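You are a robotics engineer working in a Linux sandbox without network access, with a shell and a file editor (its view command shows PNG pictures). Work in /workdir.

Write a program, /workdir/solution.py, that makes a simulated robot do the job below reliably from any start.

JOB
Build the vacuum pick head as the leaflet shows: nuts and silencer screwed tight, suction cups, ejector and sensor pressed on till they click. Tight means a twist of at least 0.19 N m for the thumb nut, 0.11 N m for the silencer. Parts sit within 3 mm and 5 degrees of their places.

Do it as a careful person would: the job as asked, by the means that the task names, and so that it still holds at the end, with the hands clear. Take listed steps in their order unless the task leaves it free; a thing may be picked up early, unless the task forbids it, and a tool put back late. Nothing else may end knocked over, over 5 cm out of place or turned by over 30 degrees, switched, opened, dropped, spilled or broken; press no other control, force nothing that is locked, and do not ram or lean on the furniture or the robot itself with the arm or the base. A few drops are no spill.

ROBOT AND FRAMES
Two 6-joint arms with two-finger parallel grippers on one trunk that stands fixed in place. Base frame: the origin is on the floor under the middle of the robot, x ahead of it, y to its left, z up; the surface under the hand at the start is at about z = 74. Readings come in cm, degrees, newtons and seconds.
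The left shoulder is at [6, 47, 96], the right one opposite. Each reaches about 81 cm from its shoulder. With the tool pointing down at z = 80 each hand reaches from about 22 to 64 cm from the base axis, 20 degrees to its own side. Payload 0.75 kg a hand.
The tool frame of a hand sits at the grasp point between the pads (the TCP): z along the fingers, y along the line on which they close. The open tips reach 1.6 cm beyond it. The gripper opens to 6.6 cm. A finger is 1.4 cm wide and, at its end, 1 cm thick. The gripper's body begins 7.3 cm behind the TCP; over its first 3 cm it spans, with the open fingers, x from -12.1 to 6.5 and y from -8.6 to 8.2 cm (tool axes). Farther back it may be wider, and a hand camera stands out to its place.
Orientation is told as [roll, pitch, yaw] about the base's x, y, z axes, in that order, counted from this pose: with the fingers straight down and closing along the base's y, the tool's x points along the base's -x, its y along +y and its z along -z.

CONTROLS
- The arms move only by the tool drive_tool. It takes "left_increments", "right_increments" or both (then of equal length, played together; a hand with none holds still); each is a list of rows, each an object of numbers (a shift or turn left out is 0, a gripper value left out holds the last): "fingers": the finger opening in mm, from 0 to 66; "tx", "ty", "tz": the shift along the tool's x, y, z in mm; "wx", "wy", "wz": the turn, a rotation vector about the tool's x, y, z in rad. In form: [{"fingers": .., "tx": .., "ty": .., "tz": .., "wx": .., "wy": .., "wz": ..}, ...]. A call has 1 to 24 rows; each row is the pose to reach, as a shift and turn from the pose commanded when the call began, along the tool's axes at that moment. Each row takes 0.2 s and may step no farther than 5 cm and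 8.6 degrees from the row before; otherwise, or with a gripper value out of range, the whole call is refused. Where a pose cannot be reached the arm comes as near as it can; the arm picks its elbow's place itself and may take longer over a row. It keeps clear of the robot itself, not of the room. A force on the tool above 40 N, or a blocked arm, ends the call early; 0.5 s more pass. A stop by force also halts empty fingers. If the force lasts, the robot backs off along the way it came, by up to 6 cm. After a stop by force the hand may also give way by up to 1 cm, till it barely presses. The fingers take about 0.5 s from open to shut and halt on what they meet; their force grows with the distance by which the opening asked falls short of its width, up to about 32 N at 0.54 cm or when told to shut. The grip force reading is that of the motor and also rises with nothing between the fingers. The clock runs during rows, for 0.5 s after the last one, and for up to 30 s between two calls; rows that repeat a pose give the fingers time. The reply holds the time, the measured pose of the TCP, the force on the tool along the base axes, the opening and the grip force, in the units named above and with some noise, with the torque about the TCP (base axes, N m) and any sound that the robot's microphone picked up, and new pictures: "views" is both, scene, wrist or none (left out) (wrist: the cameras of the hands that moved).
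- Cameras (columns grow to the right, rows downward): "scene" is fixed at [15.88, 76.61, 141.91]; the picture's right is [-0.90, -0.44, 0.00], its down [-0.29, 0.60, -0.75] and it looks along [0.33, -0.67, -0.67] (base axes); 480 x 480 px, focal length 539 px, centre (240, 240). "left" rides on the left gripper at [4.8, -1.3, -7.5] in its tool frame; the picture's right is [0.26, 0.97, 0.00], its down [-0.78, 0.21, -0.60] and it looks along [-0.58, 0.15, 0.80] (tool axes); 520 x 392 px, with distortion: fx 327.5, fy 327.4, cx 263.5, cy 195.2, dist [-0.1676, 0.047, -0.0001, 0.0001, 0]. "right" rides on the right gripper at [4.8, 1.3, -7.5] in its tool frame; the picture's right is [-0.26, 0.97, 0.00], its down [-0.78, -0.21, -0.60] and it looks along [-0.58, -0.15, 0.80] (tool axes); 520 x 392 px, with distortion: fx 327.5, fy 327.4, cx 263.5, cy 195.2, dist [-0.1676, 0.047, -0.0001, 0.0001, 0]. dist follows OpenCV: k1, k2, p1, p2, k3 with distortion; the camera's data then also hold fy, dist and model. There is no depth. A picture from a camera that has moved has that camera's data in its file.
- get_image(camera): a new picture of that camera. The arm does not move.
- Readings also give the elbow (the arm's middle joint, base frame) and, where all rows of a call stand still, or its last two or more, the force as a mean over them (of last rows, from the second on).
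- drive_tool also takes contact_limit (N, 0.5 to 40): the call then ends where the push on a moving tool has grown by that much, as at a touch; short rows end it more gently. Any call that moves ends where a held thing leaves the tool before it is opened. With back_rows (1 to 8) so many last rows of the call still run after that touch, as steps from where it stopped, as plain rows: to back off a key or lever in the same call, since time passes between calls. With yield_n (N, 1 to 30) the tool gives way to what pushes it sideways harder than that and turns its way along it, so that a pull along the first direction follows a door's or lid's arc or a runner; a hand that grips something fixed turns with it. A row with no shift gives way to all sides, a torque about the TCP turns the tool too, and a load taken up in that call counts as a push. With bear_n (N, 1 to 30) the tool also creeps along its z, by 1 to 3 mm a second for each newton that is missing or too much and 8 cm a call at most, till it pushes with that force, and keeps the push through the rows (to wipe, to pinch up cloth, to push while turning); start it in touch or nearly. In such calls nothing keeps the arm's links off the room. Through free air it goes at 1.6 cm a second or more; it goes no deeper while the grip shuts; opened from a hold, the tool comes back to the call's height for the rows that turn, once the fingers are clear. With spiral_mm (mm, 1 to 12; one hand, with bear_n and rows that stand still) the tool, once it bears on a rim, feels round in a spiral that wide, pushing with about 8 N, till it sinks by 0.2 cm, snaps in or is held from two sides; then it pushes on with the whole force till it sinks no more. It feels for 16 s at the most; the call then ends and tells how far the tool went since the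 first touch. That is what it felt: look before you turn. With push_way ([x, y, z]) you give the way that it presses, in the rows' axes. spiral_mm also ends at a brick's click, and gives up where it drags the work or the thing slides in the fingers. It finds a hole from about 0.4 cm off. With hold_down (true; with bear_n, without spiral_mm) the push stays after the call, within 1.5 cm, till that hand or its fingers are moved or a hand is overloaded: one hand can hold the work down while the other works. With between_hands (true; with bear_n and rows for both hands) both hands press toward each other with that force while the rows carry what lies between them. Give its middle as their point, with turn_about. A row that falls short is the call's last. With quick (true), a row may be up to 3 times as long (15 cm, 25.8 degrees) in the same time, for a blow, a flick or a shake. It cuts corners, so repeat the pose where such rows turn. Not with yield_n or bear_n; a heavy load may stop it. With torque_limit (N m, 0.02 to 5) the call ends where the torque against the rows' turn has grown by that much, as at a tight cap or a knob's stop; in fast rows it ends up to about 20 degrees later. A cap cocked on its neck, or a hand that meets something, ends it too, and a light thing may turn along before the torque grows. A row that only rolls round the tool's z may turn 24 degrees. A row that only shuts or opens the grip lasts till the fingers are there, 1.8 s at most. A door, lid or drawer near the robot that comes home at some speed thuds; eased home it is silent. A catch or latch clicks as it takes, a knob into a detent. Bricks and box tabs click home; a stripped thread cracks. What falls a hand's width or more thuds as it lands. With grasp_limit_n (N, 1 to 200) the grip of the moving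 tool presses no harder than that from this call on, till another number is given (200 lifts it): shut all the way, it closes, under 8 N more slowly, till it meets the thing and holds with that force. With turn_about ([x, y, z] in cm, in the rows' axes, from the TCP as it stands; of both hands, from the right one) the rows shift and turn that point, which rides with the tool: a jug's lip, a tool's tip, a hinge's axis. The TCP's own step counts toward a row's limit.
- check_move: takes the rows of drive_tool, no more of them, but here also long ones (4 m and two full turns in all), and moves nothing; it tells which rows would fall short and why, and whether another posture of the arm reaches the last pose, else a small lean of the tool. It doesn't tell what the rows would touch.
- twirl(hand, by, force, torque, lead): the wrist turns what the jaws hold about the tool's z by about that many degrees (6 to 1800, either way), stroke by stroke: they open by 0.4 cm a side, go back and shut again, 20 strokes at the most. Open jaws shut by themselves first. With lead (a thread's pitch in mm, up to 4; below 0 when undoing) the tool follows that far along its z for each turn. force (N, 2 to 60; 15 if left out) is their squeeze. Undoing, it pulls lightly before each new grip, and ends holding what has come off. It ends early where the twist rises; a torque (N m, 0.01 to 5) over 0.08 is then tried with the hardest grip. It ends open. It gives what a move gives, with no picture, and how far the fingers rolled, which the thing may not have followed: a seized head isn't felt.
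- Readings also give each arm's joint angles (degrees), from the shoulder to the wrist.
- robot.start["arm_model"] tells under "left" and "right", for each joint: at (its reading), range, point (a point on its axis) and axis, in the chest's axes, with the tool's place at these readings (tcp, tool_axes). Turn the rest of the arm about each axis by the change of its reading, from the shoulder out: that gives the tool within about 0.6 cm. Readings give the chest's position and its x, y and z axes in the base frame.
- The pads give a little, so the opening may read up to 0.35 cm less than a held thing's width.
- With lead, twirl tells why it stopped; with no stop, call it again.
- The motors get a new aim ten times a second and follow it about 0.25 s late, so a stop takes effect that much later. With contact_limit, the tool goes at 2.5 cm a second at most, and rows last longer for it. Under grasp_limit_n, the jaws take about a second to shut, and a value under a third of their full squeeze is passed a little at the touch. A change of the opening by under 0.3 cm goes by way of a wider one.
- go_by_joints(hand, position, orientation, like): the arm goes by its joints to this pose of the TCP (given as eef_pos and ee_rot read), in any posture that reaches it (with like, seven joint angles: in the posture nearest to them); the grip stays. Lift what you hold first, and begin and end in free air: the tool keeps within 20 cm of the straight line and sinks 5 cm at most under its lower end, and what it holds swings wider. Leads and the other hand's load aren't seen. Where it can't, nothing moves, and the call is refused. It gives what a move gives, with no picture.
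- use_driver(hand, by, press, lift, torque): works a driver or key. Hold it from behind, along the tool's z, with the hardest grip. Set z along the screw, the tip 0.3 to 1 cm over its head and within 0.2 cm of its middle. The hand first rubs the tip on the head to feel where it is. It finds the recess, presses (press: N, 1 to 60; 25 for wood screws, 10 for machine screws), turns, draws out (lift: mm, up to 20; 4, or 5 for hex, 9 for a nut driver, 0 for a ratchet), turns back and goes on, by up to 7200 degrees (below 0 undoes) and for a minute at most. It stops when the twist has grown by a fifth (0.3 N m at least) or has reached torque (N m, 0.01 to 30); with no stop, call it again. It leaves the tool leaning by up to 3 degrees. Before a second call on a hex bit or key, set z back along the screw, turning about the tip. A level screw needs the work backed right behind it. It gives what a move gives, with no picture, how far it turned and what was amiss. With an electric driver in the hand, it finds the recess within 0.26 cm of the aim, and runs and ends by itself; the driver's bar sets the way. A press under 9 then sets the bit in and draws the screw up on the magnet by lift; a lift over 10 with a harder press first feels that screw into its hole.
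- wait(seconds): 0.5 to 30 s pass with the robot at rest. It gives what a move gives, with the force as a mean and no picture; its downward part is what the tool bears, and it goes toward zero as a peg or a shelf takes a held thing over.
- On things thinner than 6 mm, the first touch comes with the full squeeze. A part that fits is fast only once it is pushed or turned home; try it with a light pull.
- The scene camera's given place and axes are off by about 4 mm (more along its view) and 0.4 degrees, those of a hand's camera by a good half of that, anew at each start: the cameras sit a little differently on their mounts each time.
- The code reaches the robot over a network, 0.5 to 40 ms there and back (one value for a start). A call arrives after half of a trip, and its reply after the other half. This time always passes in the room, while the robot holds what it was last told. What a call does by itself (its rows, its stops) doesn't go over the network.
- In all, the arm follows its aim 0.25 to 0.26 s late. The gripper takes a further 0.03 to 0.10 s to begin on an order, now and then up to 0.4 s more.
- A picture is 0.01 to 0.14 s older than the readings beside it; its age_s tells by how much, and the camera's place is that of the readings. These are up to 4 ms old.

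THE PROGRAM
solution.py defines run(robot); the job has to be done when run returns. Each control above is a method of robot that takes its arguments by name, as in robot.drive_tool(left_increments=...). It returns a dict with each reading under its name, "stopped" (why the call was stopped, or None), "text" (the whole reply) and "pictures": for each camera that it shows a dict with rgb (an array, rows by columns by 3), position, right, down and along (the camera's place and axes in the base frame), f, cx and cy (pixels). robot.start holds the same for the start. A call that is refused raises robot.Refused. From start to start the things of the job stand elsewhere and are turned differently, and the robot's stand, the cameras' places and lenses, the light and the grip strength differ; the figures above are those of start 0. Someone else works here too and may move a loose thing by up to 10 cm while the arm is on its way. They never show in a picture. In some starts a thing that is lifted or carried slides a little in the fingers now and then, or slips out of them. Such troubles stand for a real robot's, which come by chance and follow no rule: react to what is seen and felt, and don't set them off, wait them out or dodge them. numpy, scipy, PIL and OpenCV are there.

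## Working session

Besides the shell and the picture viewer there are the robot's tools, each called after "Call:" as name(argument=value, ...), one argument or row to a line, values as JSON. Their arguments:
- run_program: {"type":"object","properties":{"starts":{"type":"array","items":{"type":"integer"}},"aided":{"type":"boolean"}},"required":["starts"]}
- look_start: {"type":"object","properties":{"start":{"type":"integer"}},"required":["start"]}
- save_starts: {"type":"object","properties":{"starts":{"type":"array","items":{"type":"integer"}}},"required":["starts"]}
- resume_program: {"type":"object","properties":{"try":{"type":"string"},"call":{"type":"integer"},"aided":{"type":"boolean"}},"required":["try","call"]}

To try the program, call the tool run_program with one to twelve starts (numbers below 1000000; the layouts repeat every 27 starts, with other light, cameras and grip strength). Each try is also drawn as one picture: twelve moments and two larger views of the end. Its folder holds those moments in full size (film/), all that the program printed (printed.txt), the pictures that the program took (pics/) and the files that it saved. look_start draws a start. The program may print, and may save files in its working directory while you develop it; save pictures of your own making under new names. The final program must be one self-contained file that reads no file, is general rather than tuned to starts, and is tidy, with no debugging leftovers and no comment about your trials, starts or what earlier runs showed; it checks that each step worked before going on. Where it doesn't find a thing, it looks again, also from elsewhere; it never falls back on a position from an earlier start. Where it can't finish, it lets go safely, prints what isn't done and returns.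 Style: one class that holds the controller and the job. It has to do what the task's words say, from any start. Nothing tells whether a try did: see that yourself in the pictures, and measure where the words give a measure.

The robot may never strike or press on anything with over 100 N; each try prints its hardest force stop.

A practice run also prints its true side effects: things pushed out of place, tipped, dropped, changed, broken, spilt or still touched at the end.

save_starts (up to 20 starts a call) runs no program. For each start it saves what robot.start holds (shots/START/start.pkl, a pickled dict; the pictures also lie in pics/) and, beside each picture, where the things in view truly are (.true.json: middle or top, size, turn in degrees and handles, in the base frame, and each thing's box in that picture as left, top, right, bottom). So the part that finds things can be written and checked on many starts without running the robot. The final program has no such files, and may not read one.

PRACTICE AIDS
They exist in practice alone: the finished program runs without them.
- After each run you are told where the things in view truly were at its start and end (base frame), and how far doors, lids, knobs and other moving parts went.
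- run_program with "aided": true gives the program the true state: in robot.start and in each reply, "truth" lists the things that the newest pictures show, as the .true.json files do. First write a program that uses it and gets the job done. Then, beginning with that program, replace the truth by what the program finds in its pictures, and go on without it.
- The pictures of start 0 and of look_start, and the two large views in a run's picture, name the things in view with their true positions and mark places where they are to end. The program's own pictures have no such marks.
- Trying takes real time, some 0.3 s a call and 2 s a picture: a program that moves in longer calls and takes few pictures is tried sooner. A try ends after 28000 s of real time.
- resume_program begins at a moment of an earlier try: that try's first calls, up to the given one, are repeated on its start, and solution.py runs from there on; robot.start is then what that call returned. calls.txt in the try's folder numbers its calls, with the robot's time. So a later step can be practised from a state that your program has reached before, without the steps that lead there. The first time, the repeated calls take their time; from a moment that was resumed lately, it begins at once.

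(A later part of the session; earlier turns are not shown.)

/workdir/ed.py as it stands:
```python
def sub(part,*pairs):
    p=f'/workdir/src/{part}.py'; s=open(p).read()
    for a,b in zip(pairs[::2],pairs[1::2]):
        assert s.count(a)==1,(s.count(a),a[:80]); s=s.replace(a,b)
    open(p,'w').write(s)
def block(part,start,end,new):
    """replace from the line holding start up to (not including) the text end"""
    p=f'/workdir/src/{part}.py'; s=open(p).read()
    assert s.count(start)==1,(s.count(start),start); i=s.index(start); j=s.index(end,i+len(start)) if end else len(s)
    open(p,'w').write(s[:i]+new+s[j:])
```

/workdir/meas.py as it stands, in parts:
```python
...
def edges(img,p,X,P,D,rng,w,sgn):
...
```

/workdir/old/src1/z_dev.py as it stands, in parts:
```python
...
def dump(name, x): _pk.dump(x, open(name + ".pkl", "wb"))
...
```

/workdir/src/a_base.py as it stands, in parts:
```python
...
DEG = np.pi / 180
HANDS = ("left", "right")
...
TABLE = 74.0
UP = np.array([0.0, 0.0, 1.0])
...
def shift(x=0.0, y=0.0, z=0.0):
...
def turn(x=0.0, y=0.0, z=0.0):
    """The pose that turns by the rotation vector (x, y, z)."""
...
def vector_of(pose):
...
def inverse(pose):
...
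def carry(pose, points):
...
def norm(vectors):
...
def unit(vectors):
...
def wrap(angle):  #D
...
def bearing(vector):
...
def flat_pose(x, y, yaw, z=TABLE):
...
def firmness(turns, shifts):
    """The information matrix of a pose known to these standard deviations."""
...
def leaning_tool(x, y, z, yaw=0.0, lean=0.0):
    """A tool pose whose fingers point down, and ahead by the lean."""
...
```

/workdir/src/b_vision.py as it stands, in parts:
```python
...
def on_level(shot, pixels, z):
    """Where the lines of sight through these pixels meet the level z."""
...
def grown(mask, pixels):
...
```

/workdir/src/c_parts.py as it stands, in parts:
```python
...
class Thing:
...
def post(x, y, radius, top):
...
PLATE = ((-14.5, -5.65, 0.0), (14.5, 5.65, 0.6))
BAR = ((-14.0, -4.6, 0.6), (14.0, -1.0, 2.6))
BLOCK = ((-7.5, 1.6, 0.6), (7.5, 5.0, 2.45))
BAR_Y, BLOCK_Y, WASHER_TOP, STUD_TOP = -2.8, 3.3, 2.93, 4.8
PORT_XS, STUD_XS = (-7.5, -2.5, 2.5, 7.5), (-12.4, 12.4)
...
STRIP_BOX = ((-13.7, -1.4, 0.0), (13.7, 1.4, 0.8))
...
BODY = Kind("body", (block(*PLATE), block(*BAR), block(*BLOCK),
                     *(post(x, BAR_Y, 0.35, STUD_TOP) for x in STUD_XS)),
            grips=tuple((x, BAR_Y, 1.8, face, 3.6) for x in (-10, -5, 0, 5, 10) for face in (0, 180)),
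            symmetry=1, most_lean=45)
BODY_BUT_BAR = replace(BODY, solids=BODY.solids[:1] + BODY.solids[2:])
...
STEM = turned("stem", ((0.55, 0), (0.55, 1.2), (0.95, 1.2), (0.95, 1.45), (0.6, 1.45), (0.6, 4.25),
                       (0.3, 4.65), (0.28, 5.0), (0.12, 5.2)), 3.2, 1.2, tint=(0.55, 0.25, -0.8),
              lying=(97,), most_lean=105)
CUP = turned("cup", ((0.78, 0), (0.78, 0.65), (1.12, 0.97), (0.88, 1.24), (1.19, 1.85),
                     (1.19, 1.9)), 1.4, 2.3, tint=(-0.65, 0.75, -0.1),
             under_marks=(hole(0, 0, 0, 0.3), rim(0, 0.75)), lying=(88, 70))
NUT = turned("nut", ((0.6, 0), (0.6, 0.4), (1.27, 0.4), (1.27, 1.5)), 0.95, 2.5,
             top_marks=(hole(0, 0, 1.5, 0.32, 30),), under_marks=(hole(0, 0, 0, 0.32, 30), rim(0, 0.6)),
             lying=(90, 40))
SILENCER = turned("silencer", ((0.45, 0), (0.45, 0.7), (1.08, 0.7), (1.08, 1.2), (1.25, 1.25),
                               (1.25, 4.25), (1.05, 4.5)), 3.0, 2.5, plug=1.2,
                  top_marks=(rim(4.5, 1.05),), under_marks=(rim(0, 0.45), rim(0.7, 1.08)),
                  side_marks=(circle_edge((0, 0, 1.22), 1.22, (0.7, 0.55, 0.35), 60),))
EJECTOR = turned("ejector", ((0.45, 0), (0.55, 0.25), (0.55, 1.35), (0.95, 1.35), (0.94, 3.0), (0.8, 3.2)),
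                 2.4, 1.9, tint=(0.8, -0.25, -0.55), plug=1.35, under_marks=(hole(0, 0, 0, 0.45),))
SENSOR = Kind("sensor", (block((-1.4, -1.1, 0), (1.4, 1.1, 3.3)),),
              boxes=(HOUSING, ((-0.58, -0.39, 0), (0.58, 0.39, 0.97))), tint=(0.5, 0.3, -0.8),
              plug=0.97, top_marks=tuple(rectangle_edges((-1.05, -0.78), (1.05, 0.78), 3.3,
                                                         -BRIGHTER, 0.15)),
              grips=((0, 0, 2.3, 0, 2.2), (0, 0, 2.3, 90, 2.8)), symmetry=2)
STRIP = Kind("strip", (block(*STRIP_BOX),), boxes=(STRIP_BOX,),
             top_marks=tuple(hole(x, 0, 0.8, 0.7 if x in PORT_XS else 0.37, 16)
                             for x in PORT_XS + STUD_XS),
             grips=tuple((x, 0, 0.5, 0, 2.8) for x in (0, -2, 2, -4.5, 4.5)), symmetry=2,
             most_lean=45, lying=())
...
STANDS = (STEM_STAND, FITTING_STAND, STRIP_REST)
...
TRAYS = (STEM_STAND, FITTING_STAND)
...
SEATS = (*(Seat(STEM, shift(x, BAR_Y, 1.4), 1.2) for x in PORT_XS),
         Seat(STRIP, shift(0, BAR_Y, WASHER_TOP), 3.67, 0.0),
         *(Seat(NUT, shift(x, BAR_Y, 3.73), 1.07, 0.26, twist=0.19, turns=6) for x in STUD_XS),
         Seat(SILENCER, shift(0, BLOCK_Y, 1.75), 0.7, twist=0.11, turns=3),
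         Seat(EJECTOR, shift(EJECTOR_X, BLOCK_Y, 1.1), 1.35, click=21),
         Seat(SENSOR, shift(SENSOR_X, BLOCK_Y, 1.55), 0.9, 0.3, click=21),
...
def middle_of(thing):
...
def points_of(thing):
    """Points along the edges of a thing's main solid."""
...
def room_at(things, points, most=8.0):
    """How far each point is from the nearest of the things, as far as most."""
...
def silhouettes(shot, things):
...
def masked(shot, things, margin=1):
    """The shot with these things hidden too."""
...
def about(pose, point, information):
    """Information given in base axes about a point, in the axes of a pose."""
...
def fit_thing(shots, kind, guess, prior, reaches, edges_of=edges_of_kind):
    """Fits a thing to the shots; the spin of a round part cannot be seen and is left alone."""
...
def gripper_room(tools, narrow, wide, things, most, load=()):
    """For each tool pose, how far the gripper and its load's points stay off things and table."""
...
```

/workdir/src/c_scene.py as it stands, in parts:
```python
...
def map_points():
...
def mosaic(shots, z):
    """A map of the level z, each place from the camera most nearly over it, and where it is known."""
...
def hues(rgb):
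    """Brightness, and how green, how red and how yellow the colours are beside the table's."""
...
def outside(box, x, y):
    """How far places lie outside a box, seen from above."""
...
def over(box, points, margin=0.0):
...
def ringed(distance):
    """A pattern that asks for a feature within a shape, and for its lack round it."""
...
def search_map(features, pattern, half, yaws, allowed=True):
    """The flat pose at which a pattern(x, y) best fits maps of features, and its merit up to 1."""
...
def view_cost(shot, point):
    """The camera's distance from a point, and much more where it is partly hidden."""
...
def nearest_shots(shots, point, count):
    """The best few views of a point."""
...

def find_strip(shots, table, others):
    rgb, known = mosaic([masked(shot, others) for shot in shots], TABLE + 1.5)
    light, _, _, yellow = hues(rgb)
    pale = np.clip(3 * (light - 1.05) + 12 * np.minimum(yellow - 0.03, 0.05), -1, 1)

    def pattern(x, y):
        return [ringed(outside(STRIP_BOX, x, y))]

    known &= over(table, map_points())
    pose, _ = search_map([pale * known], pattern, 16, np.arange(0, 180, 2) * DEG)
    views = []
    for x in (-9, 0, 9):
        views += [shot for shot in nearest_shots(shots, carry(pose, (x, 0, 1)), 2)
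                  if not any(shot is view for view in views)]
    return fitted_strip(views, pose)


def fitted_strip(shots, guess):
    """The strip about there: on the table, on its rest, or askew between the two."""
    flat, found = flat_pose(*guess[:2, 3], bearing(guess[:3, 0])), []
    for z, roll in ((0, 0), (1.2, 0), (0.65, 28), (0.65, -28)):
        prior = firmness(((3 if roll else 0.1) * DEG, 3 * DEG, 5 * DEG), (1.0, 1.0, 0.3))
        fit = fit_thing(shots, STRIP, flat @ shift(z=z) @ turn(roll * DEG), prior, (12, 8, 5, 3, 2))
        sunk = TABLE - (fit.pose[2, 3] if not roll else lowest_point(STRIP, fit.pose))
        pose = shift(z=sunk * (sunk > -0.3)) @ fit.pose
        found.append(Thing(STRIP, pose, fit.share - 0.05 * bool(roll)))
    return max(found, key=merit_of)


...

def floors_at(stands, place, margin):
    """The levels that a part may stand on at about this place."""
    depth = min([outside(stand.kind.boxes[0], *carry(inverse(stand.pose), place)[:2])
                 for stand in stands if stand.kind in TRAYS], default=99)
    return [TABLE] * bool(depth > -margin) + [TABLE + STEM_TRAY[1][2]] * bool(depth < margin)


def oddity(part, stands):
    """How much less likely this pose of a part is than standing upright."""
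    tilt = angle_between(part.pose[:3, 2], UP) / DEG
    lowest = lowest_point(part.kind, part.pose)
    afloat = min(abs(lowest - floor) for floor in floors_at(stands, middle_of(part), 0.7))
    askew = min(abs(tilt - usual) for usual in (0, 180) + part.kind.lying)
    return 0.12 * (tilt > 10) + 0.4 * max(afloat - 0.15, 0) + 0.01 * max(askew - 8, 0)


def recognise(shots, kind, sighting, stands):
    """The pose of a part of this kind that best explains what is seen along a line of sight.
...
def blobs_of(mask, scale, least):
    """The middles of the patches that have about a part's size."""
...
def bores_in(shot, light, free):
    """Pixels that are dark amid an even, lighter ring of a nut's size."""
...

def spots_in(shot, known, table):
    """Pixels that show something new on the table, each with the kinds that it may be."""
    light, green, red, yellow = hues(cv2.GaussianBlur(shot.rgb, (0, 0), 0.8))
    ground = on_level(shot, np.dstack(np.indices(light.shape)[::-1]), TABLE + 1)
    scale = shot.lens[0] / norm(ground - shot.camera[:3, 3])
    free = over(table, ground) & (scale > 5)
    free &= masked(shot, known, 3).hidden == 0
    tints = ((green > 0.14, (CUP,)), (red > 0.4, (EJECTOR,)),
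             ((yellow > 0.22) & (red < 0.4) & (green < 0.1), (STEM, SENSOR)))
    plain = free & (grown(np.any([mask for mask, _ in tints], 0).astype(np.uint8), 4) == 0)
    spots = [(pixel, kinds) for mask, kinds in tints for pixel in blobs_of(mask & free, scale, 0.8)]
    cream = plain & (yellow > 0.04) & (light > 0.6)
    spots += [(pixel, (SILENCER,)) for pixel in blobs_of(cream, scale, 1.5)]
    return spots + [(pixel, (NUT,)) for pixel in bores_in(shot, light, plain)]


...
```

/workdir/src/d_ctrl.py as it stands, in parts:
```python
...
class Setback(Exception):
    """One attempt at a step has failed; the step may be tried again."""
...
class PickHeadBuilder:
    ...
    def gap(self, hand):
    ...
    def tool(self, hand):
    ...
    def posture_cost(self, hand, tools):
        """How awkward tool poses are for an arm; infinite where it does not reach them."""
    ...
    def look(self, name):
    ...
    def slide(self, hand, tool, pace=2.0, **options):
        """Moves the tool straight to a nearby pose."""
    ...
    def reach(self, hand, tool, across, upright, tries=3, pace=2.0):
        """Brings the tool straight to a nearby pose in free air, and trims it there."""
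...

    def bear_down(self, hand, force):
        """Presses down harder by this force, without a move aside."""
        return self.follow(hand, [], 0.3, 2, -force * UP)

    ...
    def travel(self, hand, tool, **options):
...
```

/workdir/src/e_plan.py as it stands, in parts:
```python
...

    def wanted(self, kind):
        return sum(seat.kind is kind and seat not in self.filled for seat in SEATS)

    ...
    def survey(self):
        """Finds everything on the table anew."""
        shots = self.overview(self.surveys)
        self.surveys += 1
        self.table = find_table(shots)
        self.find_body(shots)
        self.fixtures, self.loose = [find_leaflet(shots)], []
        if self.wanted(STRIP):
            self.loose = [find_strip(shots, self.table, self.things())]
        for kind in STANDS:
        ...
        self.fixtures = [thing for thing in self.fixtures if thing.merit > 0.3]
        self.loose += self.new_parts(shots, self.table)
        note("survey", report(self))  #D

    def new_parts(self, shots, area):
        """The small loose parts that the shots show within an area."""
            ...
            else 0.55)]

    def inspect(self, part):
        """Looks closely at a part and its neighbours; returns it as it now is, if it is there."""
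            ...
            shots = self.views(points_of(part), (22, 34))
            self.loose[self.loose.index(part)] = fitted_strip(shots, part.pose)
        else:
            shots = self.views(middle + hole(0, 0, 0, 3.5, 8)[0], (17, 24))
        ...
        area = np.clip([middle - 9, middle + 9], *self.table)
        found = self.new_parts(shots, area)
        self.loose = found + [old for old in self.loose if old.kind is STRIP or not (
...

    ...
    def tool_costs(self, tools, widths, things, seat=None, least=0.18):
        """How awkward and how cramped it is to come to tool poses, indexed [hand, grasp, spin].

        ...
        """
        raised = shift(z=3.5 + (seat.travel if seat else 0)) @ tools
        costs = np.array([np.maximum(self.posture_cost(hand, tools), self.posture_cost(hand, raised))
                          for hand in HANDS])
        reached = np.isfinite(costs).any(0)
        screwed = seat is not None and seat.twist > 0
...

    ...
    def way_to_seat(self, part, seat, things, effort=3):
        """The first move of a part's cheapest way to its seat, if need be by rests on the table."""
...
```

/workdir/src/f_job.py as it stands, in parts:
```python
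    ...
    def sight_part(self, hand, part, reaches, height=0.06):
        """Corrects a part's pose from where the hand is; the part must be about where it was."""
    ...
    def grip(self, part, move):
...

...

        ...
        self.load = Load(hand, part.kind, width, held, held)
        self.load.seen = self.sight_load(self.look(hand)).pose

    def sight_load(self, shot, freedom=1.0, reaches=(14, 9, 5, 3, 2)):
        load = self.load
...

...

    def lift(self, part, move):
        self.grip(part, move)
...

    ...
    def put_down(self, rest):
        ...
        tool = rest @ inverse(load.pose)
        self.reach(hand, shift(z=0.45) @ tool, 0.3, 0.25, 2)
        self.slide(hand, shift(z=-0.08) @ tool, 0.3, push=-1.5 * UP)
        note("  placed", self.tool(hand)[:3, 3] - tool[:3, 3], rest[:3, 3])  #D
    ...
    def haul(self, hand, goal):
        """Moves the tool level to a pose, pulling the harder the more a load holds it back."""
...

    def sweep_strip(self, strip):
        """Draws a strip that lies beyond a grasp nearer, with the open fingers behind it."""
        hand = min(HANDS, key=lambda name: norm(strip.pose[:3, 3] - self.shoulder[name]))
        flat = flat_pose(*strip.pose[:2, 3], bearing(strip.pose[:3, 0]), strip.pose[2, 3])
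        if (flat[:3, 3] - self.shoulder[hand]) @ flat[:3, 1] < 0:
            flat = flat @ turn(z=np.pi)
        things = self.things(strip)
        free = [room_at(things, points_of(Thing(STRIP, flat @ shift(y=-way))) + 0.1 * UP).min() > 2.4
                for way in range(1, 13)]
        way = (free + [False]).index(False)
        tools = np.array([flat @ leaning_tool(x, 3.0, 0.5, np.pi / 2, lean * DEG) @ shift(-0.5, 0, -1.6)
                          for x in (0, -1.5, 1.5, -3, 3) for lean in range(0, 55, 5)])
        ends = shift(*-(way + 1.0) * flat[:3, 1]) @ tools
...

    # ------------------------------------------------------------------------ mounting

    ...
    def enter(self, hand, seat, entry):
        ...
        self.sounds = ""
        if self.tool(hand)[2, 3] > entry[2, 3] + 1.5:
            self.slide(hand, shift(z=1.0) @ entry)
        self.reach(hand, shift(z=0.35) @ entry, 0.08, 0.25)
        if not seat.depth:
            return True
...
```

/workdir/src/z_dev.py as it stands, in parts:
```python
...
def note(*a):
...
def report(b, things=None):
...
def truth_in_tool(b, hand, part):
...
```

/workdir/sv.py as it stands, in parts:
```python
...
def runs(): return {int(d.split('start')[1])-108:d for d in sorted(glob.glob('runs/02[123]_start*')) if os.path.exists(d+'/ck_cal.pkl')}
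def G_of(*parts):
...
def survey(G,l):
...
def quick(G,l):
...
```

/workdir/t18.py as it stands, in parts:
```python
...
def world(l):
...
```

View /workdir/tmp/a.png

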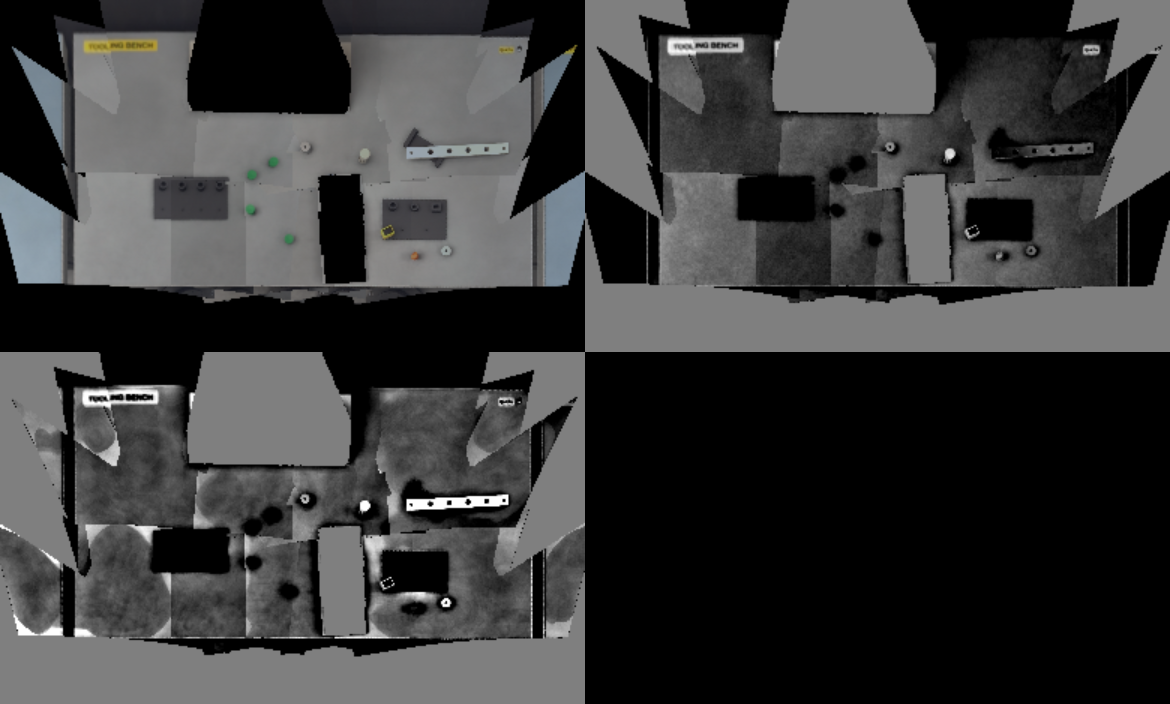

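```bash
cd /workdir && grep -l "slipped out\|leaves\|left the" runs/02[4-8]_*/notes.txt | while read f; do echo $f; grep -n -B4 "slipped out\|left the" $f | cut -c1-170 | grep -v "at grasp\|sight"; done | head -70
```

```text
runs/027_start2/notes.txt
166-[564]   shut 2.43 2.5
167-[576]   tighten -9 0.05 0.04 
168-[579]   stroke 2608 True -0.05
169-[583]   shut 2.05 2.5
170:[586] STOP drive_tool stopped in row 1 (right hand): the held thing left the tool; the commanded pose is now the measured one
runs/027_start20/notes.txt
187-[653]   body [ 0.21 -0.03  0.04] 125 0.99
188-[660]   peck nut [-0.13  0.02  0.6 ] -0.06 [ 0.03 -0.03 -0.54]  TRUE [ 0.13 -0.   -0.56] True
189-[668]   stroke 159 True 0.04
190-[672]   stroke 258 True -0.05
191:[676] STOP drive_tool stopped in row 9 (left hand): the held thing left the tool; the commanded pose is now the measured one
runs/027_start6/notes.txt
66-[190]   shut 2.73 2.8
67:[193] STOP drive_tool stopped in row 4 (right hand): the held thing left the tool; the commanded pose is now the measured one
68:[193] SETBACK the arm was stopped on its way: stopped in row 4 (right hand): the held thing left the tool; the commanded pose is now the measured one
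runs/028_start23/notes.txt
155-[423]   shut 2.39 2.5
156:[426] STOP drive_tool stopped in row 3 (right hand): the held thing left the tool; the commanded pose is now the measured one
157:[426] SETBACK the arm was stopped on its way: stopped in row 3 (right hand): the held thing left the tool; the commanded pose is now the measured one
runs/028_start3/notes.txt
67-[219]   shut 2.69 2.8
68:[222] STOP drive_tool stopped in row 9 (right hand): the held thing left the tool; the commanded pose is now the measured one
69:[222] SETBACK the arm was stopped on its way: stopped in row 9 (right hand): the held thing left the tool; the commanded pose is now the measured one
```

```bash
cd /workdir && cat t36.py; python3 t36.py 028 2>&1 | cut -c1-170 | head -70
```

```text
"""true slides in the fingers against the fitted ones"""
import re,glob,sys,numpy as np
np.set_printoptions(precision=2,suppress=True)
for f in sorted(glob.glob(f'runs/{sys.argv[1]}_start*/notes.txt')):
    at=None
    for l in open(f):
        V=[np.array(x.split(),float) for x in re.findall(r'\[([-\d\. ]+)\]',l)[1:]] if ('at grasp' in l or ' load ' in l) else None
        if 'FETCH' in l or 'SHIFT' in l: what=l.split()[2]+' '+re.search(r'lean \S+',l).group(0)
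        if 'at grasp' in l and len(V)>1: at=V[1]
        if ' load ' in l:
            w=re.sub(r'\[[^\]]*\]','',l).split(); ang,c,s=float(w[1]),int(w[2]),int(w[3]); up=float(w[4])>.3 and c>1.15*s+2
            dz=V[2][2]-at[2] if len(V)>2 else np.nan
            t=[int(x) for x in w[-1].split('/')] if '/' in w[-1] else (0,0)
            if up or abs(dz)>.33 or abs(t[0]-t[1])>3: print(f[9:-10],l.split()[0],what,'UPD' if up else '-',ang,V[0],c,s,w[4],'true dz %.2f'%dz,w[-1])
start1 [96] stem lean 15/15 UPD 9.12 [ 0.22 -0.01 -0.  ] 31 21 1.0 true dz 0.00 0/0
start11 [109] stem lean 8/7 UPD -5.51 [-0.07  0.    0.15] 24 19 0.96 true dz -0.08 1/1
start11 [139] stem lean 15/15 UPD -3.41 [-0.05 -0.   -0.07] 28 22 0.68 true dz 0.00 0/0
start12 [223] strip lean 0/31 - -0.05 [ 0.    0.01 -0.02] 72 72 0.65 true dz 0.53 29/0
start2 [586] ejector lean 0/0 UPD -2.09 [ 0.07 -0.01 -0.16] 61 50 0.98 true dz 0.04 1/0
start2 [607] ejector lean 0/0 UPD 0.15 [-0.02 -0.01  0.14] 63 43 1.0 true dz -0.27 1/0
start2 [729] cup lean 8/7 UPD -0.99 [-0.06  0.   -0.34] 43 3 0.98 true dz 0.40 1/0
start20 [118] stem lean 45/45 UPD -5.12 [-0.34  0.01  0.11] 44 18 0.8 true dz 0.09 5/0
start20 [273] strip lean 0/0 UPD 2.81 [0.04 0.01 0.26] 161 74 0.98 true dz -0.25 3/0
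start23 [178] stem lean 8/8 UPD 5.48 [ 0.2  -0.   -0.16] 17 6 0.85 true dz 0.03 0/0
start23 [267] strip lean 8/5 - 0.0 [ 0.   -0.    0.01] 144 144 1.0 true dz 0.20 4/0
start25 [122] stem lean 8/7 UPD 0.85 [0.07 0.   0.27] 28 17 0.93 true dz -0.34 0/0
start25 [229] strip lean 0/0 UPD 4.81 [ 0.06 -0.01  0.47] 160 50 1.0 true dz -0.37 5/1
start25 [470] silencer lean 8/8 UPD 0.24 [ 0.04 -0.    0.21] 83 42 0.95 true dz -0.11 0/1
start25 [524] silencer lean 52/36 - -7.02 [ 0.06 -0.04  0.07] 60 52 0.61 true dz 0.33 178/0
start3 [122] stem lean 23/23 UPD -0.6 [0.09 0.02 0.2 ] 45 26 0.92 true dz -0.37 0/0
start3 [791] cup lean 45/26 UPD 1.2 [ 0.19 -0.   -0.11] 60 20 1.0 true dz 0.31 1/1
start4 [279] nut lean 0/0 UPD 0.62 [0.04 0.01 0.71] 78 19 0.99 true dz -0.62 2/0
start4 [592] sensor lean 0/0 UPD 0.26 [0.05 0.01 0.08] 111 52 0.9 true dz 0.00 1/1
start7 [183] stem lean 30/30 UPD -7.18 [-0.19  0.02  0.07] 32 24 0.64 true dz -0.06 1/1
start7 [185] stem lean 30/30 UPD -1.17 [ 0.13 -0.02  0.34] 39 27 0.7 true dz -0.07 1/7
start7 [187] stem lean 30/30 UPD -10.05 [-0.2   0.01  0.07] 47 34 0.69 true dz 0.23 9/0
start7 [328] nut lean 0/0 UPD 0.74 [ 0.05 -0.    0.11] 75 25 0.96 true dz -0.13 1/0
start7 [560] ejector lean 23/22 UPD 0.79 [0.04 0.01 0.23] 39 7 0.91 true dz -0.21 2/0
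start7 [638] cup lean 30/30 - -3.04 [-0.08 -0.   -0.05] 66 64 1.0 true dz 0.35 1/0
```

```bash
cd /workdir && python3 - <<'E'
from ed import *
block('c_scene','def find_strip(','def fitted_strip','''def find_strip(shots, table, others):
    """The strip: the likeliest pale bars are tried till its edges and holes fit one."""
    rgb, known = mosaic([masked(shot, others) for shot in shots], TABLE + 1.5)
    known &= over(table, map_points())
    light, _, _, yellow = hues(rgb)
    around = cv2.medianBlur(np.uint8(100 * np.where(known, light, 1).clip(0.8, 2.5)), 31) / 100
    pale = np.clip(8 * (light - around - 0.03) + 12 * np.clip(yellow - 0.03, -0.02, 0.05), -1, 1)
    found = []

    def pattern(x, y):
        return [ringed(outside(STRIP_BOX, x, y))]

    while len(found) < 4 and max(map(merit_of, found), default=0) < 0.7:
        pose, _ = search_map([pale * known], pattern, 16, np.arange(0, 180, 2) * DEG)
        views = {id(shot): shot for x in (-9, 0, 9)
                 for shot in nearest_shots(shots, carry(pose, (x, 0, 1)), 2)}
        found.append(fitted_strip(list(views.values()), pose))
        pale[over(STRIP_BOX, carry(inverse(pose), map_points()))] = -1
    return max(found, key=merit_of)


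''')
block('c_scene','def floors_at(','def oddity','''def floors_at(supports, place, margin):
    """The levels that a part may stand on at about this place."""
    floors = [(TABLE, -np.inf)]
    for thing in supports:
        x, y, _ = carry(inverse(thing.pose), place)
        floors += [(thing.pose[2, 3] + box[1][2], outside(box, x, y)) for box in thing.kind.boxes]
    lowest = max(z for z, apart in floors if apart < -margin)
    return [z for z, apart in floors if apart < margin and z >= lowest]


''')
s=open('src/c_scene.py').read()
i=s.index('def oddity'); s=s[:i]+s[i:].replace('stands','supports'); open('src/c_scene.py','w').write(s)
sub('c_parts','''                     *(post(x, BAR_Y, 0.35, STUD_TOP) for x in STUD_XS)),
            grips=tuple((x, BAR_Y, 1.8, face, 3.6) for x in (-10, -5, 0, 5, 10) for face in (0, 180)),
            symmetry=1, most_lean=45)''','''                     *(post(x, BAR_Y, 0.35, STUD_TOP) for x in STUD_XS)),
            boxes=(PLATE, BAR, BLOCK), symmetry=1, most_lean=45,
            grips=tuple((x, BAR_Y, 1.8, face, 3.6) for x in range(-10, 11, 5) for face in (0, 180)))''')
sub('f_job','''        if self.tool(hand)[2, 3] > entry[2, 3] + 1.5:
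            self.slide(hand, shift(z=1.0) @ entry)
        self.reach(hand, shift(z=0.35) @ entry, 0.08, 0.25)
''','''        self.descend(hand, shift(z=0.35) @ entry, 0.08)
''','''        self.reach(hand, shift(z=0.45) @ tool, 0.3, 0.25, 2)
''','''        self.descend(hand, shift(z=0.45) @ tool, 0.3)
''')
sub('d_ctrl','''    def bear_down(''','''    def descend(self, hand, tool, across):
        """Comes down to a pose close over something, in steps that cannot overshoot it."""
        for height in (1.5, 0.6):
            if self.tool(hand)[2, 3] > tool[2, 3] + height + 0.5:
                self.slide(hand, shift(z=height) @ tool)
        self.reach(hand, tool, across, 0.25)

    def bear_down(''')
sub('e_plan','''        costs = np.array([np.maximum(self.posture_cost(hand, tools), self.posture_cost(hand, raised))
                          for hand in HANDS])
''','''        stages = np.array([tools, raised, tools @ shift(z=-5)])
        costs = np.array([self.posture_cost(hand, stages).max(0) for hand in HANDS])
''')
block('f_job','    def sight_load(','    def lift(','''    def sight_load(self, shot, turns, shifts, reaches=(14, 9, 5, 3, 2)):
        """Fits the held part to a shot, letting it turn and shift by about so much."""
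        load = self.load
        bare = replace(shot, camera=self.mount[load.hand], hidden=np.zeros_like(shot.hidden))
        prior = firmness(turns * np.array([0.08, 1, 0.08]), shifts * np.array([1, 0.07, 1]))
        return fit_thing([bare], load.kind, load.seen, about(load.seen, (0, 0, 0.8), prior),
                         reaches, edges_past_fingers)

    def watch_load(self):
        """Looks whether the part is still held, and follows it if it has slid in the fingers."""
        load = self.load
        shot = self.look(load.hand)
        if self.gap(load.hand) < load.width - 0.7:
            raise Setback(f"the {load.kind.name} has slipped out")
        still = self.sight_load(shot, 0.01 * DEG, 0.001, (2,))
        fit, turned = (self.sight_load(shot, turns * DEG, 0.3) for turns in (0.1, 4))
        counts = still.count, fit.count, turned.count  #D
        if turned.count > max(fit.count, still.count) + 12:
            fit = turned
        slid = fit.pose @ inverse(load.seen)
        note("  load", vector_of(slid)[1] / DEG, carry(slid, load.pose[:3, 3]) - load.pose[:3, 3], fit.count, still.count, round(fit.share, 2), counts[1:], "H", load.pose[:3, 3], truth_in_tool(self, load.hand, load))  #D
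        if fit.share > 0.3 and fit.count > 1.15 * still.count + 4:
            load.pose, load.seen = slid @ load.pose, fit.pose
        return masked(shot, [Thing(load.kind, self.tool(load.hand) @ load.pose)], 3)

''')
sub('f_job','self.sight_load(self.look(hand)).pose','self.sight_load(self.look(hand), 2 * DEG, 0.3).pose')
E
sed -i 's/up=float(w\[4\])>.3 and c>1.15\*s+2/up=float(w[4])>.3 and c>1.15*s+4/' t36.py
cat t18.py | head -30
cat > t39.py <<'E'
from t18 import *
b=world(14); strip=[p for p in b.loose if p.kind is STRIP][0]
print(strip.pose[:3,3],bearing(strip.pose[:3,0])/DEG,[(t.kind.name,t.pose[:3,3],bearing(t.pose[:3,0])/DEG) for t in b.fixtures],[(p.kind.name,p.pose[:2,3].round()) for p in b.loose if norm(p.pose[:3,3]-strip.pose[:3,3])<28], b.body[:2,3])
hand='right'; flat=strip.pose
if (flat[:3, 3] - b.shoulder[hand]) @ flat[:3, 1] < 0: flat = flat @ turn(z=np.pi)
things=b.things(strip)
print([round(room_at(things, points_of(Thing(STRIP, flat @ shift(y=-way))) + 0.1 * UP).min(),1) for way in range(1,13)])
for x in range(-12,13,3):
    tools=np.array([flat @ leaning_tool(x, 3.0, 0.5, np.pi / 2, lean * DEG) @ shift(-0.5, 0, -1.6) for lean in range(20,60,5)])
    print(x,b.posture_cost(hand,tools),b.posture_cost(hand,shift(z=3.5)@tools),gripper_room(tools,5.1,6.6,things,1.0))
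E
python3 t39.py
```

```text
from sv import *
G=G_of('a_base','b_vision','c_parts','c_scene','d_ctrl','e_plan'); globals().update({k:v for k,v in G.items() if k[0]!='_'})
cv2.setNumThreads(1); G['note']=lambda *a:None
K={k.name:k for k in (STEM,CUP,NUT,SILENCER,EJECTOR,SENSOR,STRIP,LEAFLET)+STANDS}
def world(l):
    S,T,body,off,offsets,mount,shoulder=pickle.load(open(f'tmp/sv{l}.pkl','rb')); table,P=pickle.load(open(f'tmp/scene{l}.pkl','rb'))
    b=object.__new__(PickHeadBuilder); b.offsets,b.mount,b.shoulder,b.body,b.table=offsets,mount,shoulder,body,table; b.filled=[]; b.fixtures=[]; b.loose=[]
    for n,p,m in P:
        t=Thing(K[n],p,m)
        if K[n] in STANDS+(LEAFLET,): b.fixtures.append(t)
        elif sum(x.kind is t.kind for x in b.loose)<sum(s.kind is t.kind for s in SEATS):
            tt=min(T,key=lambda q:norm(middle_of(t)-q['centre']))
            if tt['tilt']<3 and t.kind is not STRIP: t.pose=flat_pose(*(tt['centre']+off)[:2],tt['yaw']*DEG,tt['foot_top_z'][0])
            if t.kind is STRIP and tt['tilt']<6: t.pose=t.pose@turn(-np.arcsin(t.pose[2,1])); t.pose[2,3]=max(t.pose[2,3],74)
            b.loose.append(t)
    return b
if __name__=='__main__':
  for l in runs():
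    b=world(l); st=[t for t in b.loose if t.kind is STRIP][0]; c=b.handling_costs(STRIP,st.pose,b.things(st)); g=np.unravel_index(c.argmin(),c.shape)
    bad=[(t.kind.name,middle_of(t)[:2].round()) for t in b.loose if t is not st and not np.isfinite(b.handling_costs(t.kind,t.pose,b.things(t))).any()]
    print(l,'body',b.body[:2,3].round(),round(bearing(b.body[:3,0])/DEG),'over %.1f'%b.overreach(b.body),'| strip',st.pose[:3,3].round(1),round(bearing(st.pose[:3,0])/DEG),'roll %.0f'%(np.arcsin(st.pose[2,1])/DEG),'r %.0f'%norm((st.pose[:3,3]-b.shoulder['right'])[:2]),'cost %.1f'%c.min(),bad)
[ 73.36 -25.29  74.  ] 78.4616969669348 [('leaflet', array([66.4, 15.6, 74. ]), np.float64(-96.0)), ('stem stand', array([46.83, 36.68, 74.13]), np.float64(-86.01744194978203)), ('fitting stand', array([ 39.94, -24.42,  73.92]), np.float64(-73.83684567264926)), ('strip rest', array([ 53.05, -25.25,  73.98]), np.float64(-90.51832278367912))] [('strip', array([ 73., -25.]))] [41.18  7.5 ]
[np.float64(4.8), np.float64(4.7), np.float64(4.6), np.float64(4.5), np.float64(4.4), np.float64(4.3), np.float64(4.2), np.float64(4.1), np.float64(4.0), np.float64(3.9), np.float64(3.8), np.float64(2.9)]
-12 [inf inf inf inf inf inf inf inf] [inf inf inf inf inf inf inf inf] [-2.52 -2.6  -2.67 -2.75 -2.82 -2.88 -2.94 -2.99]
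-9 [inf inf inf inf inf inf inf inf] [inf inf inf inf inf inf inf inf] [ 0.47  0.39  0.31  0.24  0.17  0.1   0.05 -0.01]
-6 [inf inf inf inf inf inf inf inf] [inf inf inf inf inf inf inf inf] [0.57 0.55 0.52 0.49 0.47 0.45 0.43 0.37]
-3 [inf inf inf inf inf inf inf inf] [inf inf inf inf inf inf inf inf] [0.56 0.53 0.5  0.48 0.46 0.43 0.42 0.35]
0 [inf inf inf inf inf inf inf inf] [inf inf inf inf inf inf inf inf] [0.54 0.51 0.49 0.46 0.44 0.42 0.4  0.34]
3 [inf inf inf inf inf inf inf inf] [ inf  inf  inf  inf  inf 1.79 1.75 2.25] [0.53 0.5  0.47 0.45 0.43 0.4  0.38 0.32]
6 [ inf  inf  inf  inf  inf 1.36 1.95 2.87] [ inf  inf  inf  inf 1.34 1.28 1.78 2.64] [0.51 0.48 0.46 0.43 0.41 0.39 0.37 0.31]
9 [ inf  inf  inf 1.14 1.01 1.5  2.41 3.49] [ inf  inf  inf 1.09 0.99 1.34 2.14 3.18] [0.5  0.47 0.44 0.42 0.4  0.37 0.35 0.29]
12 [ inf  inf 1.04 0.79 1.07 1.88 3.01 4.22] [ inf  inf 1.01 0.77 0.98 1.61 2.64 3.84] [0.48 0.45 0.43 0.4  0.38 0.36 0.34 0.28]
```

```bash
cd /workdir && grep -h "inspect strip" runs/02[78]_*/notes.txt | grep -o "str([^)]*)" | tr '\n' ' '; python3 - <<'E'
from ed import *
block('f_job','    def sweep_strip(','    # ------------------------------------------------------------------------ mounting','''    def sweep_strip(self, strip):
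        """Draws a strip that lies beyond a grasp nearer, with the open fingers behind it."""
        hand, start, end, goal = self.way_of_sweep(strip)
        self.travel(hand, shift(z=3.5) @ start, fingers=6.6)
        self.sight_part(hand, strip, (14, 9, 5, 3, 2))
        self.descend(hand, start, 0.3)
        self.haul(hand, end)
        self.slide(hand, shift(*unit((start - end)[:3, 3]) + 0.5 * UP) @ self.tool(hand))
        self.slide(hand, shift(z=4) @ self.tool(hand))
        strip.pose = goal

''')
s=open('src/e_plan.py').read().rstrip('\n')+'''

    def way_of_sweep(self, strip):
        """The hand that draws the strip nearer, its first and last pose, and the strip's end pose.

        Drawn off its middle, the strip also swings round.
        """
        hand = min(HANDS, key=lambda name: norm(strip.pose[:3, 3] - self.shoulder[name]))
        flat = flat_pose(*strip.pose[:2, 3], bearing(strip.pose[:3, 0]), strip.pose[2, 3])
        if (flat[:3, 3] - self.shoulder[hand]) @ flat[:3, 1] < 0:
            flat = flat @ turn(z=np.pi)
        things, choices = self.things(strip), []
        for x in np.arange(-12, 13, 1.5):
            lever = np.sign(x) * max(abs(x) - 3.6, 0)
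            starts = np.array([flat @ leaning_tool(x, 3.0, 0.45, np.pi / 2, lean * DEG)
                               @ shift(-0.5, 0, -1.6) for lean in range(0, 55, 5)])
            for way in range(2, 13, 2):
                swung = turn(z=-way * lever / (lever ** 2 + STRIP_BOX[1][0] ** 2 / 3))
                goal = flat @ shift(lever, -way) @ swung @ shift(-lever)
                if room_at(things, points_of(Thing(STRIP, goal)) + 0.1 * UP).min() < 2.4:
                    break
                ends = shift(*-(way + 1.0) * flat[:3, 1]) @ starts
                costs = self.tool_costs(np.stack([starts, ends], 1), np.full(len(starts), 5.3),
                                        things, least=0)[HANDS.index(hand)].max(1)
                best = costs.argmin()
                choices.append((costs[best] + 0.2 * abs(x) - 0.5 * way, starts[best], ends[best], goal))
        cost, *poses = min(choices, key=lambda choice: choice[0], default=(np.inf,))
        note("SWEEP", cost, [pose[:3, 3] for pose in poses])  #D
        if np.isinf(cost):
            raise Setback("the strip lies out of reach")
        return hand, *poses

'''
open('src/e_plan.py','w').write(s)
sub('e_plan','''    def wanted(self, kind):''','''    def supports(self):
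        """The things that a loose part may stand on."""
        return [thing for thing in self.things(*self.loose) if thing.kind in (BODY, STRIP) + STANDS]

    def wanted(self, kind):''','''            self.loose[self.loose.index(part)] = fitted_strip(shots, part.pose)
''','''            strip = fitted_strip(shots, part.pose)
            if strip.merit < 0.7:
                strip = max(strip, find_strip(shots, self.table, self.things(part)), key=merit_of)
            self.loose[self.loose.index(part)] = strip
            if strip.merit < 0.6:
                raise Setback("the strip is not where it was")
''')
E
cat > t39.py <<'E'
from t18 import *
b=world(14); b.finished=[]; strip=[p for p in b.loose if p.kind is STRIP][0]; seat=SEATS[4]
for i in range(3):
    t=time.time(); hand,s,e,goal=b.way_of_sweep(strip); print(hand,s[:3,3],np.degrees(np.arccos(-s[2,2])),e[:3,3],goal[:3,3],bearing(goal[:3,0])/DEG,time.time()-t)
    strip.pose=goal; m=b.way_to_seat(strip,seat,b.things(strip)); print(m.cost,m.hand,m.rest)
    if m.cost<99: break
E
python3 t39.py
```

```text
str(28,-39,0.0 m0.90) str(62,-42,0.7 t30 m0.95) str(52,-56,0.0 m0.93) str(73,-25,0.0 m0.79) str(73,-25,0.0 m0.82) str(73,-25,0.0 m0.82) str(73,-25,0.0 m0.80) str(73,-25,0.0 m0.90) str(73,-25,0.0 m0.84) str(59,-42,0.0 m0.76) str(60,-29,1.2 m0.95) str(33,-20,0.0 m0.87) str(66,-30,0.9 t9 m0.89) str(53,-48,0.0 m0.95) str(54,-42,1.2 m0.85) str(60,-35,1.2 m0.98) str(59,-33,1.2 m1.00) str(58,-33,1.1 t4 m0.89) str(58,-33,1.1 t5 m0.84) str(53,-36,1.2 m0.97) str(62,60,0.0 m0.56) str(19,18,0.0 t5 m0.24) str(37,-18,0.4 m0.34) str(35,57,1.9 t48 m0.35) str(38,58,1.0 t41 m0.30) str(37,-18,0.0 m0.34) str(58,-44,1.0 t4 m0.99) str(28,-39,0.0 m0.90) str(62,-42,0.7 t31 m0.95) str(52,-56,0.0 m0.81) str(48,-63,0.0 m0.98) str(60,-29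,1.3 m0.92) str(33,-20,0.0 m0.94) str(66,-30,1.0 t3 m0.86) str(54,-42,1.2 m0.85) str(29,-33,0.0 m0.87) str(37,-28,1.5 t27 m0.82) str(37,-28,1.5 t4 m0.86) str(60,-35,1.3 m0.93) str(56,-53,1.1 m1.00) right [ 73.54 -37.57  76.09] 29.999999999999993 [ 62.76 -35.37  76.09] [ 68.09 -25.87  74.  ] -137.69158554626537 0.7327780723571777
5.655738519209043 right None
```

```bash
cd /workdir && python3 - <<'E'
from ed import *
block('c_scene','def spots_in(',None,'''def open_ground(shot, known, area):
    """Which pixels show the area and nothing known, and the pixels to a cm there."""
    ground = on_level(shot, np.dstack(np.indices(shot.hidden.shape)[::-1]), TABLE + 1)
    scale = shot.lens[0] / norm(ground - shot.camera[:3, 3])
    return over(area, ground) & (scale > 5) & (masked(shot, known, 3).hidden == 0), scale


def telltale_spots(known, area, shot):
    """Pixels that show the colour or the bore of a part, each with the kinds that it may be."""
    light, green, red, yellow = hues(cv2.GaussianBlur(shot.rgb, (0, 0), 0.8))
    untinted = [thing for thing in known if thing.kind in (BODY, STRIP)]
    free, scale = open_ground(shot, [thing for thing in known if thing not in untinted], area)
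    tints = ((green > 0.14, (CUP,)), (red > 0.4, (EJECTOR,)),
             ((yellow > 0.22) & (red < 0.4) & (green < 0.1), (STEM, SENSOR)))
    spots = [(pixel, kinds) for mask, kinds in tints for pixel in blobs_of(mask & free, scale, 0.8)]
    free &= grown(np.any([mask for mask, _ in tints], 0).astype(np.uint8), 4) == 0
    free &= masked(shot, untinted, 3).hidden == 0
    cream = free & (yellow > 0.04) & (light > 0.6)
    spots += [(pixel, (SILENCER,)) for pixel in blobs_of(cream, scale, 1.5)]
    return spots + [(pixel, (NUT,)) for pixel in bores_in(shot, light, free)]


def strange_spots(known, trays, area, kinds, shot):
    """Pixels amid edges that nothing known explains, as places to look for these kinds."""
    posts = [Thing(replace(tray.kind, solids=tray.kind.solids[1:]), tray.pose) for tray in trays]
    free, scale = open_ground(shot, known + posts, area)
    covered = silhouettes(shot, trays)
    free &= (grown(covered, 5) & grown(1 - covered, 9)) == 0
    slope = np.hypot(*np.gradient(cv2.GaussianBlur(shot.rgb.mean(2), (0, 0), 1.0)))
    return [(pixel, kinds) for pixel in blobs_of(free & (slope > 0.03), scale, 2.0)]


def find_parts(shots, spots_in, supports):
    """The small loose parts at the spots that spots_in(shot) gives, the likeliest first."""
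    def awkwardness(spot):
        shot, pixel, kinds = spot
        return NUT in kinds, view_cost(shot, on_level(shot, pixel, TABLE + 1.5))

    parts, spots = [], [(shot, *spot) for shot in shots for spot in spots_in(shot)]
    for shot, pixel, kinds in sorted(spots, key=awkwardness):
        line = np.array([on_level(shot, pixel, TABLE + z) for z in np.arange(0.5, 4.6, 0.5)])
        if room_at([part for part in parts if part.merit > 0.35], line).min() > 0.5:
            others = [view for view in nearest_shots(shots, line[2], 2) if view is not shot]
            sighting = partial(on_level, shot, pixel)
            parts.append(max((recognise([shot] + others[:1], kind, sighting, supports)
                              for kind in kinds), key=merit_of))
    return sorted(parts, key=merit_of, reverse=True)


def count_of(kind, things):
    return sum(thing.kind is kind for thing in things)
''')
block('e_plan','    def new_parts(','    def inspect(','''    def new_parts(self, shots, area, expected):
        """The small loose parts that the shots show within an area.

        Expected grey parts that do not show by colour or bore are looked for by their edges.
        """
        trays = [thing for thing in self.fixtures if thing.kind in TRAYS]
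        known = self.things(*[part for part in self.loose if part.kind is not STRIP])
        known = [thing for thing in known if thing not in trays]
        known += [Thing(seat.kind, self.body @ seat.pose) for seat in self.begun]
        parts = find_parts(shots, partial(telltale_spots, known, area), self.supports())
        parts = [part for i, part in enumerate(parts) if part.merit > (
            0.3 if count_of(part.kind, parts[:i]) < self.wanted(part.kind) else 0.55)]
        sure = [part for part in parts if part.merit > 0.45]
        missing = [kind for kind in (NUT, SILENCER) if count_of(kind, sure) < count_of(kind, expected)]
        if missing:
            spots_in = partial(strange_spots, known + sure, trays, area, missing)
            more = [part for part in find_parts(shots, spots_in, self.supports()) if part.merit > 0.45]
            note("second pass", [kind.name for kind in missing], report(self, more))  #D
            parts = more + [part for part in parts if room_at(more, middle_of(part)) > 0.8]
        return parts

''')
sub('e_plan','self.loose += self.new_parts(shots, self.table)','''empty = [seat for seat in SEATS if seat not in self.filled]
        self.loose += self.new_parts(shots, self.table, empty)''','found = self.new_parts(shots, area)','found = self.new_parts(shots, area, [part])')
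E
cat > t9.py <<'E'
from sv import *
G=G_of('a_base','b_vision','c_parts','c_scene','d_ctrl','e_plan'); globals().update({k:v for k,v in G.items() if k[0]!='_'})
NAME={'stem':'brass stem','cup':'suction cup','nut':'thumb nut','silencer':'silencer','ejector':'ejector cartridge','sensor':'vacuum sensor','strip':'retaining strip','leaflet':'pick head leaflet'}
cv2.setNumThreads(1); NOTES=[]
G['note']=lambda *a:NOTES.append(a); G['report']=lambda b,t=None:[(p.kind.name,round(p.merit,2)) for p in t or []]
FORCE=os.environ.get('FORCE')
if FORCE:
    ts=G['telltale_spots']; G['telltale_spots']=lambda *a:[s for s in ts(*a) if s[1][0] not in (NUT,SILENCER)]
def one(l):
    S,T,B,off=quick(G,l); off=off[:2]; t0=time.time(); NOTES.clear()
    b=object.__new__(PickHeadBuilder); b.body=B; b.filled=[]; b.begun=[]; b.surveys=0; b.overview=lambda n:S; b.find_body=lambda s:None
    b.survey(); table=b.table; leaf=b.fixtures[0]; flat=b.fixtures[1:]; strip=b.loose[0]; parts=b.loose[1:]
    out=f'L{l} {time.time()-t0:.0f}s strip {strip.merit:.2f} '+(str([n for n in NOTES if n[0]!='survey'] or '') if not FORCE else ''); used=set(); cnt={}
    for p in [leaf,strip]+flat+parts:
        n=p.kind.name; c=middle_of(p) if p is not leaf else carry(p.pose,(0,9.65,0)); cand=[t for t in T if t['name']==NAME.get(n,n)]
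        cnt[n]=cnt.get(n,0)+1
        if not cand: out+=f'[{n} {p.merit:.2f} no truth] ' if p.merit<.5 else ''; continue
        t=min(cand,key=lambda t:norm(c[:2]-t['centre'][:2])); d=norm(c[:2]-off-t['centre'][:2]); tilt=np.degrees(np.arccos(min(1,p.pose[2,2]))); dy=np.degrees(wrap(bearing(p.pose[:3,0])-t['yaw']*DEG))
        if n in('strip','sensor','strip rest'): dy=(dy+90)%180-90
        if d>2.5 or id(t) in used:
            if p.merit>.3: out+=f'[extra {n} {c[:2].round()} {p.merit:.2f}] '
            continue
        used.add(id(t)); bad=d>.7+1*(p is leaf) or abs(tilt-t['tilt'])>12 or (not p.kind.profile and abs(dy)>4 and t['tilt']<40) or p.merit<.45 or (p in parts+[strip] and abs(c[2]-t['centre'][2])>.45)
        if bad: out+=f'[{n} d{d:.1f} dz{c[2]-t["centre"][2]:.1f} tilt{tilt:.0f}/{t["tilt"]} dyaw{dy:.0f} m{p.merit:.2f}] '
    for t in T:
        if id(t) not in used and 'body' not in t['name']: out+=f'[MISS {t["name"]} {t["centre"]}] '
    if not FORCE: pickle.dump((table,[(p.kind.name,p.pose,p.merit) for p in [leaf,strip]+flat+parts]),open(f'tmp/scene{l}.pkl','wb'))
    return out
if __name__=='__main__':
    from multiprocessing import Pool
    ls=[int(a) for a in sys.argv[1:]] or list(runs())
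    with Pool(2) as P:
        for o in P.imap(one,ls): print(o,flush=True)
E
timeout 570 python3 t9.py 2>&1 | cut -c1-260
```

```text
L0 28s strip 0.96 
L1 31s strip 0.83 [strip d0.2 dz0.4 tilt19/5 dyaw-0 m0.83] 
L2 44s strip 0.86 
L3 31s strip 0.83 [cup d0.6 dz-0.1 tilt0/88 dyaw112 m0.70] 
L4 44s strip 0.69 [stem d1.1 dz0.4 tilt0/0 dyaw84 m0.84] 
L5 38s strip 0.93 
L6 57s strip 0.93 
L7 35s strip 0.75 
L8 39s strip 0.73 
L9 35s strip 0.75 
L10 39s strip 0.84 [strip d0.8 dz-0.3 tilt4/5 dyaw1 m0.84] [cup d0.7 dz-0.1 tilt0/0 dyaw-19 m0.97] [sensor d0.7 dz0.1 tilt0/0 dyaw2 m0.82] 
L11 37s strip 0.82 [strip d0.2 dz0.5 tilt18/0 dyaw-0 m0.82] 
L12 28s strip 0.94 
L13 69s strip 0.98 
L14 32s strip 0.93 
L15 53s strip 0.83 
L16 40s strip 0.97 
L17 35s strip 0.82 
L18 38s strip 0.92 
L19 36s strip 0.89 [fitting stand d0.3 dz-0.7 tilt0/0 dyaw-179 m0.69] 
L20 35s strip 0.94 [strip d0.1 dz0.4 tilt14/0 dyaw-0 m0.94] 
L21 49s strip 0.94 
L22 40s strip 0.61 [strip d0.8 dz0.0 tilt4/5 dyaw1 m0.61] 
L23 39s strip 0.80 [cup d0.8 dz0.0 tilt0/0 dyaw56 m0.99] 
L24 49s strip 0.97 
L26 40s strip 0.65 [strip d0.5 dz0.5 tilt0/0 dyaw-1 m0.65] [stem stand d0.7 dz-0.5 tilt0/0 dyaw-1 m0.79] [cup d0.9 dz0.2 tilt0/0 dyaw-117 m0.99] [stem d0.8 dz0.0 tilt0/0 dyaw133 m0.99] [stem d1.0 dz-0.0 tilt0/0 dyaw-94 m0.91] [stem d0.7 dz-0.1 tilt0/0 dyaw1 m0
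```

```bash
cd /workdir && FORCE=1 timeout 570 python3 t9.py 0 2 5 6 8 9 12 13 15 17 2>&1 | cut -c1-260
```

```text
L0 77s strip 0.96 [extra nut [77. 64.] 0.52] 
L2 96s strip 0.86 [extra nut [ 42. -60.] 0.63] [extra nut [77. 64.] 0.55] [extra nut [67. 64.] 0.52] [extra silencer [52. -9.] 0.46] 
L5 74s strip 0.93 [extra nut [ 78. -65.] 0.60] [nut d0.5 dz-0.3 tilt0/43 dyaw109 m0.59] [extra nut [48. -6.] 0.52] [extra nut [53. 59.] 0.45] [MISS vacuum sensor [48.6, -4.0, 75.6]] 
L6 103s strip 0.93 [extra nut [ 28. -64.] 0.60] [extra nut [ 46. -65.] 0.53] [extra nut [58. 58.] 0.51] 
L8 78s strip 0.73 [extra nut [ 26. -65.] 0.80] [extra nut [ 60. -40.] 0.59] [extra nut [ 44. -65.] 0.54] [extra nut [59. 59.] 0.52] 
L9 53s strip 0.75 [extra nut [ 64. -46.] 0.62] [extra nut [26. -9.] 0.52] [extra nut [57. 54.] 0.48] 
L12 74s strip 0.94 [extra nut [ 62. -32.] 0.51] [extra nut [ 62. -30.] 0.48] [extra nut [ 61. -39.] 0.47] [extra nut [ 60. -50.] 0.46] 
L13 86s strip 0.98 [extra nut [60. 54.] 0.49] [extra nut [71.  7.] 0.49] [extra nut [ 58. -47.] 0.45] 
L15 94s strip 0.83 [extra nut [ 70. -10.] 0.56] [extra nut [ 51. -15.] 0.52] [extra nut [66. 25.] 0.52] [extra nut [ 50. -17.] 0.50] [extra nut [66. 21.] 0.49] [extra nut [55.  3.] 0.47] 
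L17 98s strip 0.82 [extra nut [ 47. -65.] 0.57] [extra nut [74. 59.] 0.49] [extra nut [54. 59.] 0.46] [extra nut [ 77. -65.] 0.46] 
```

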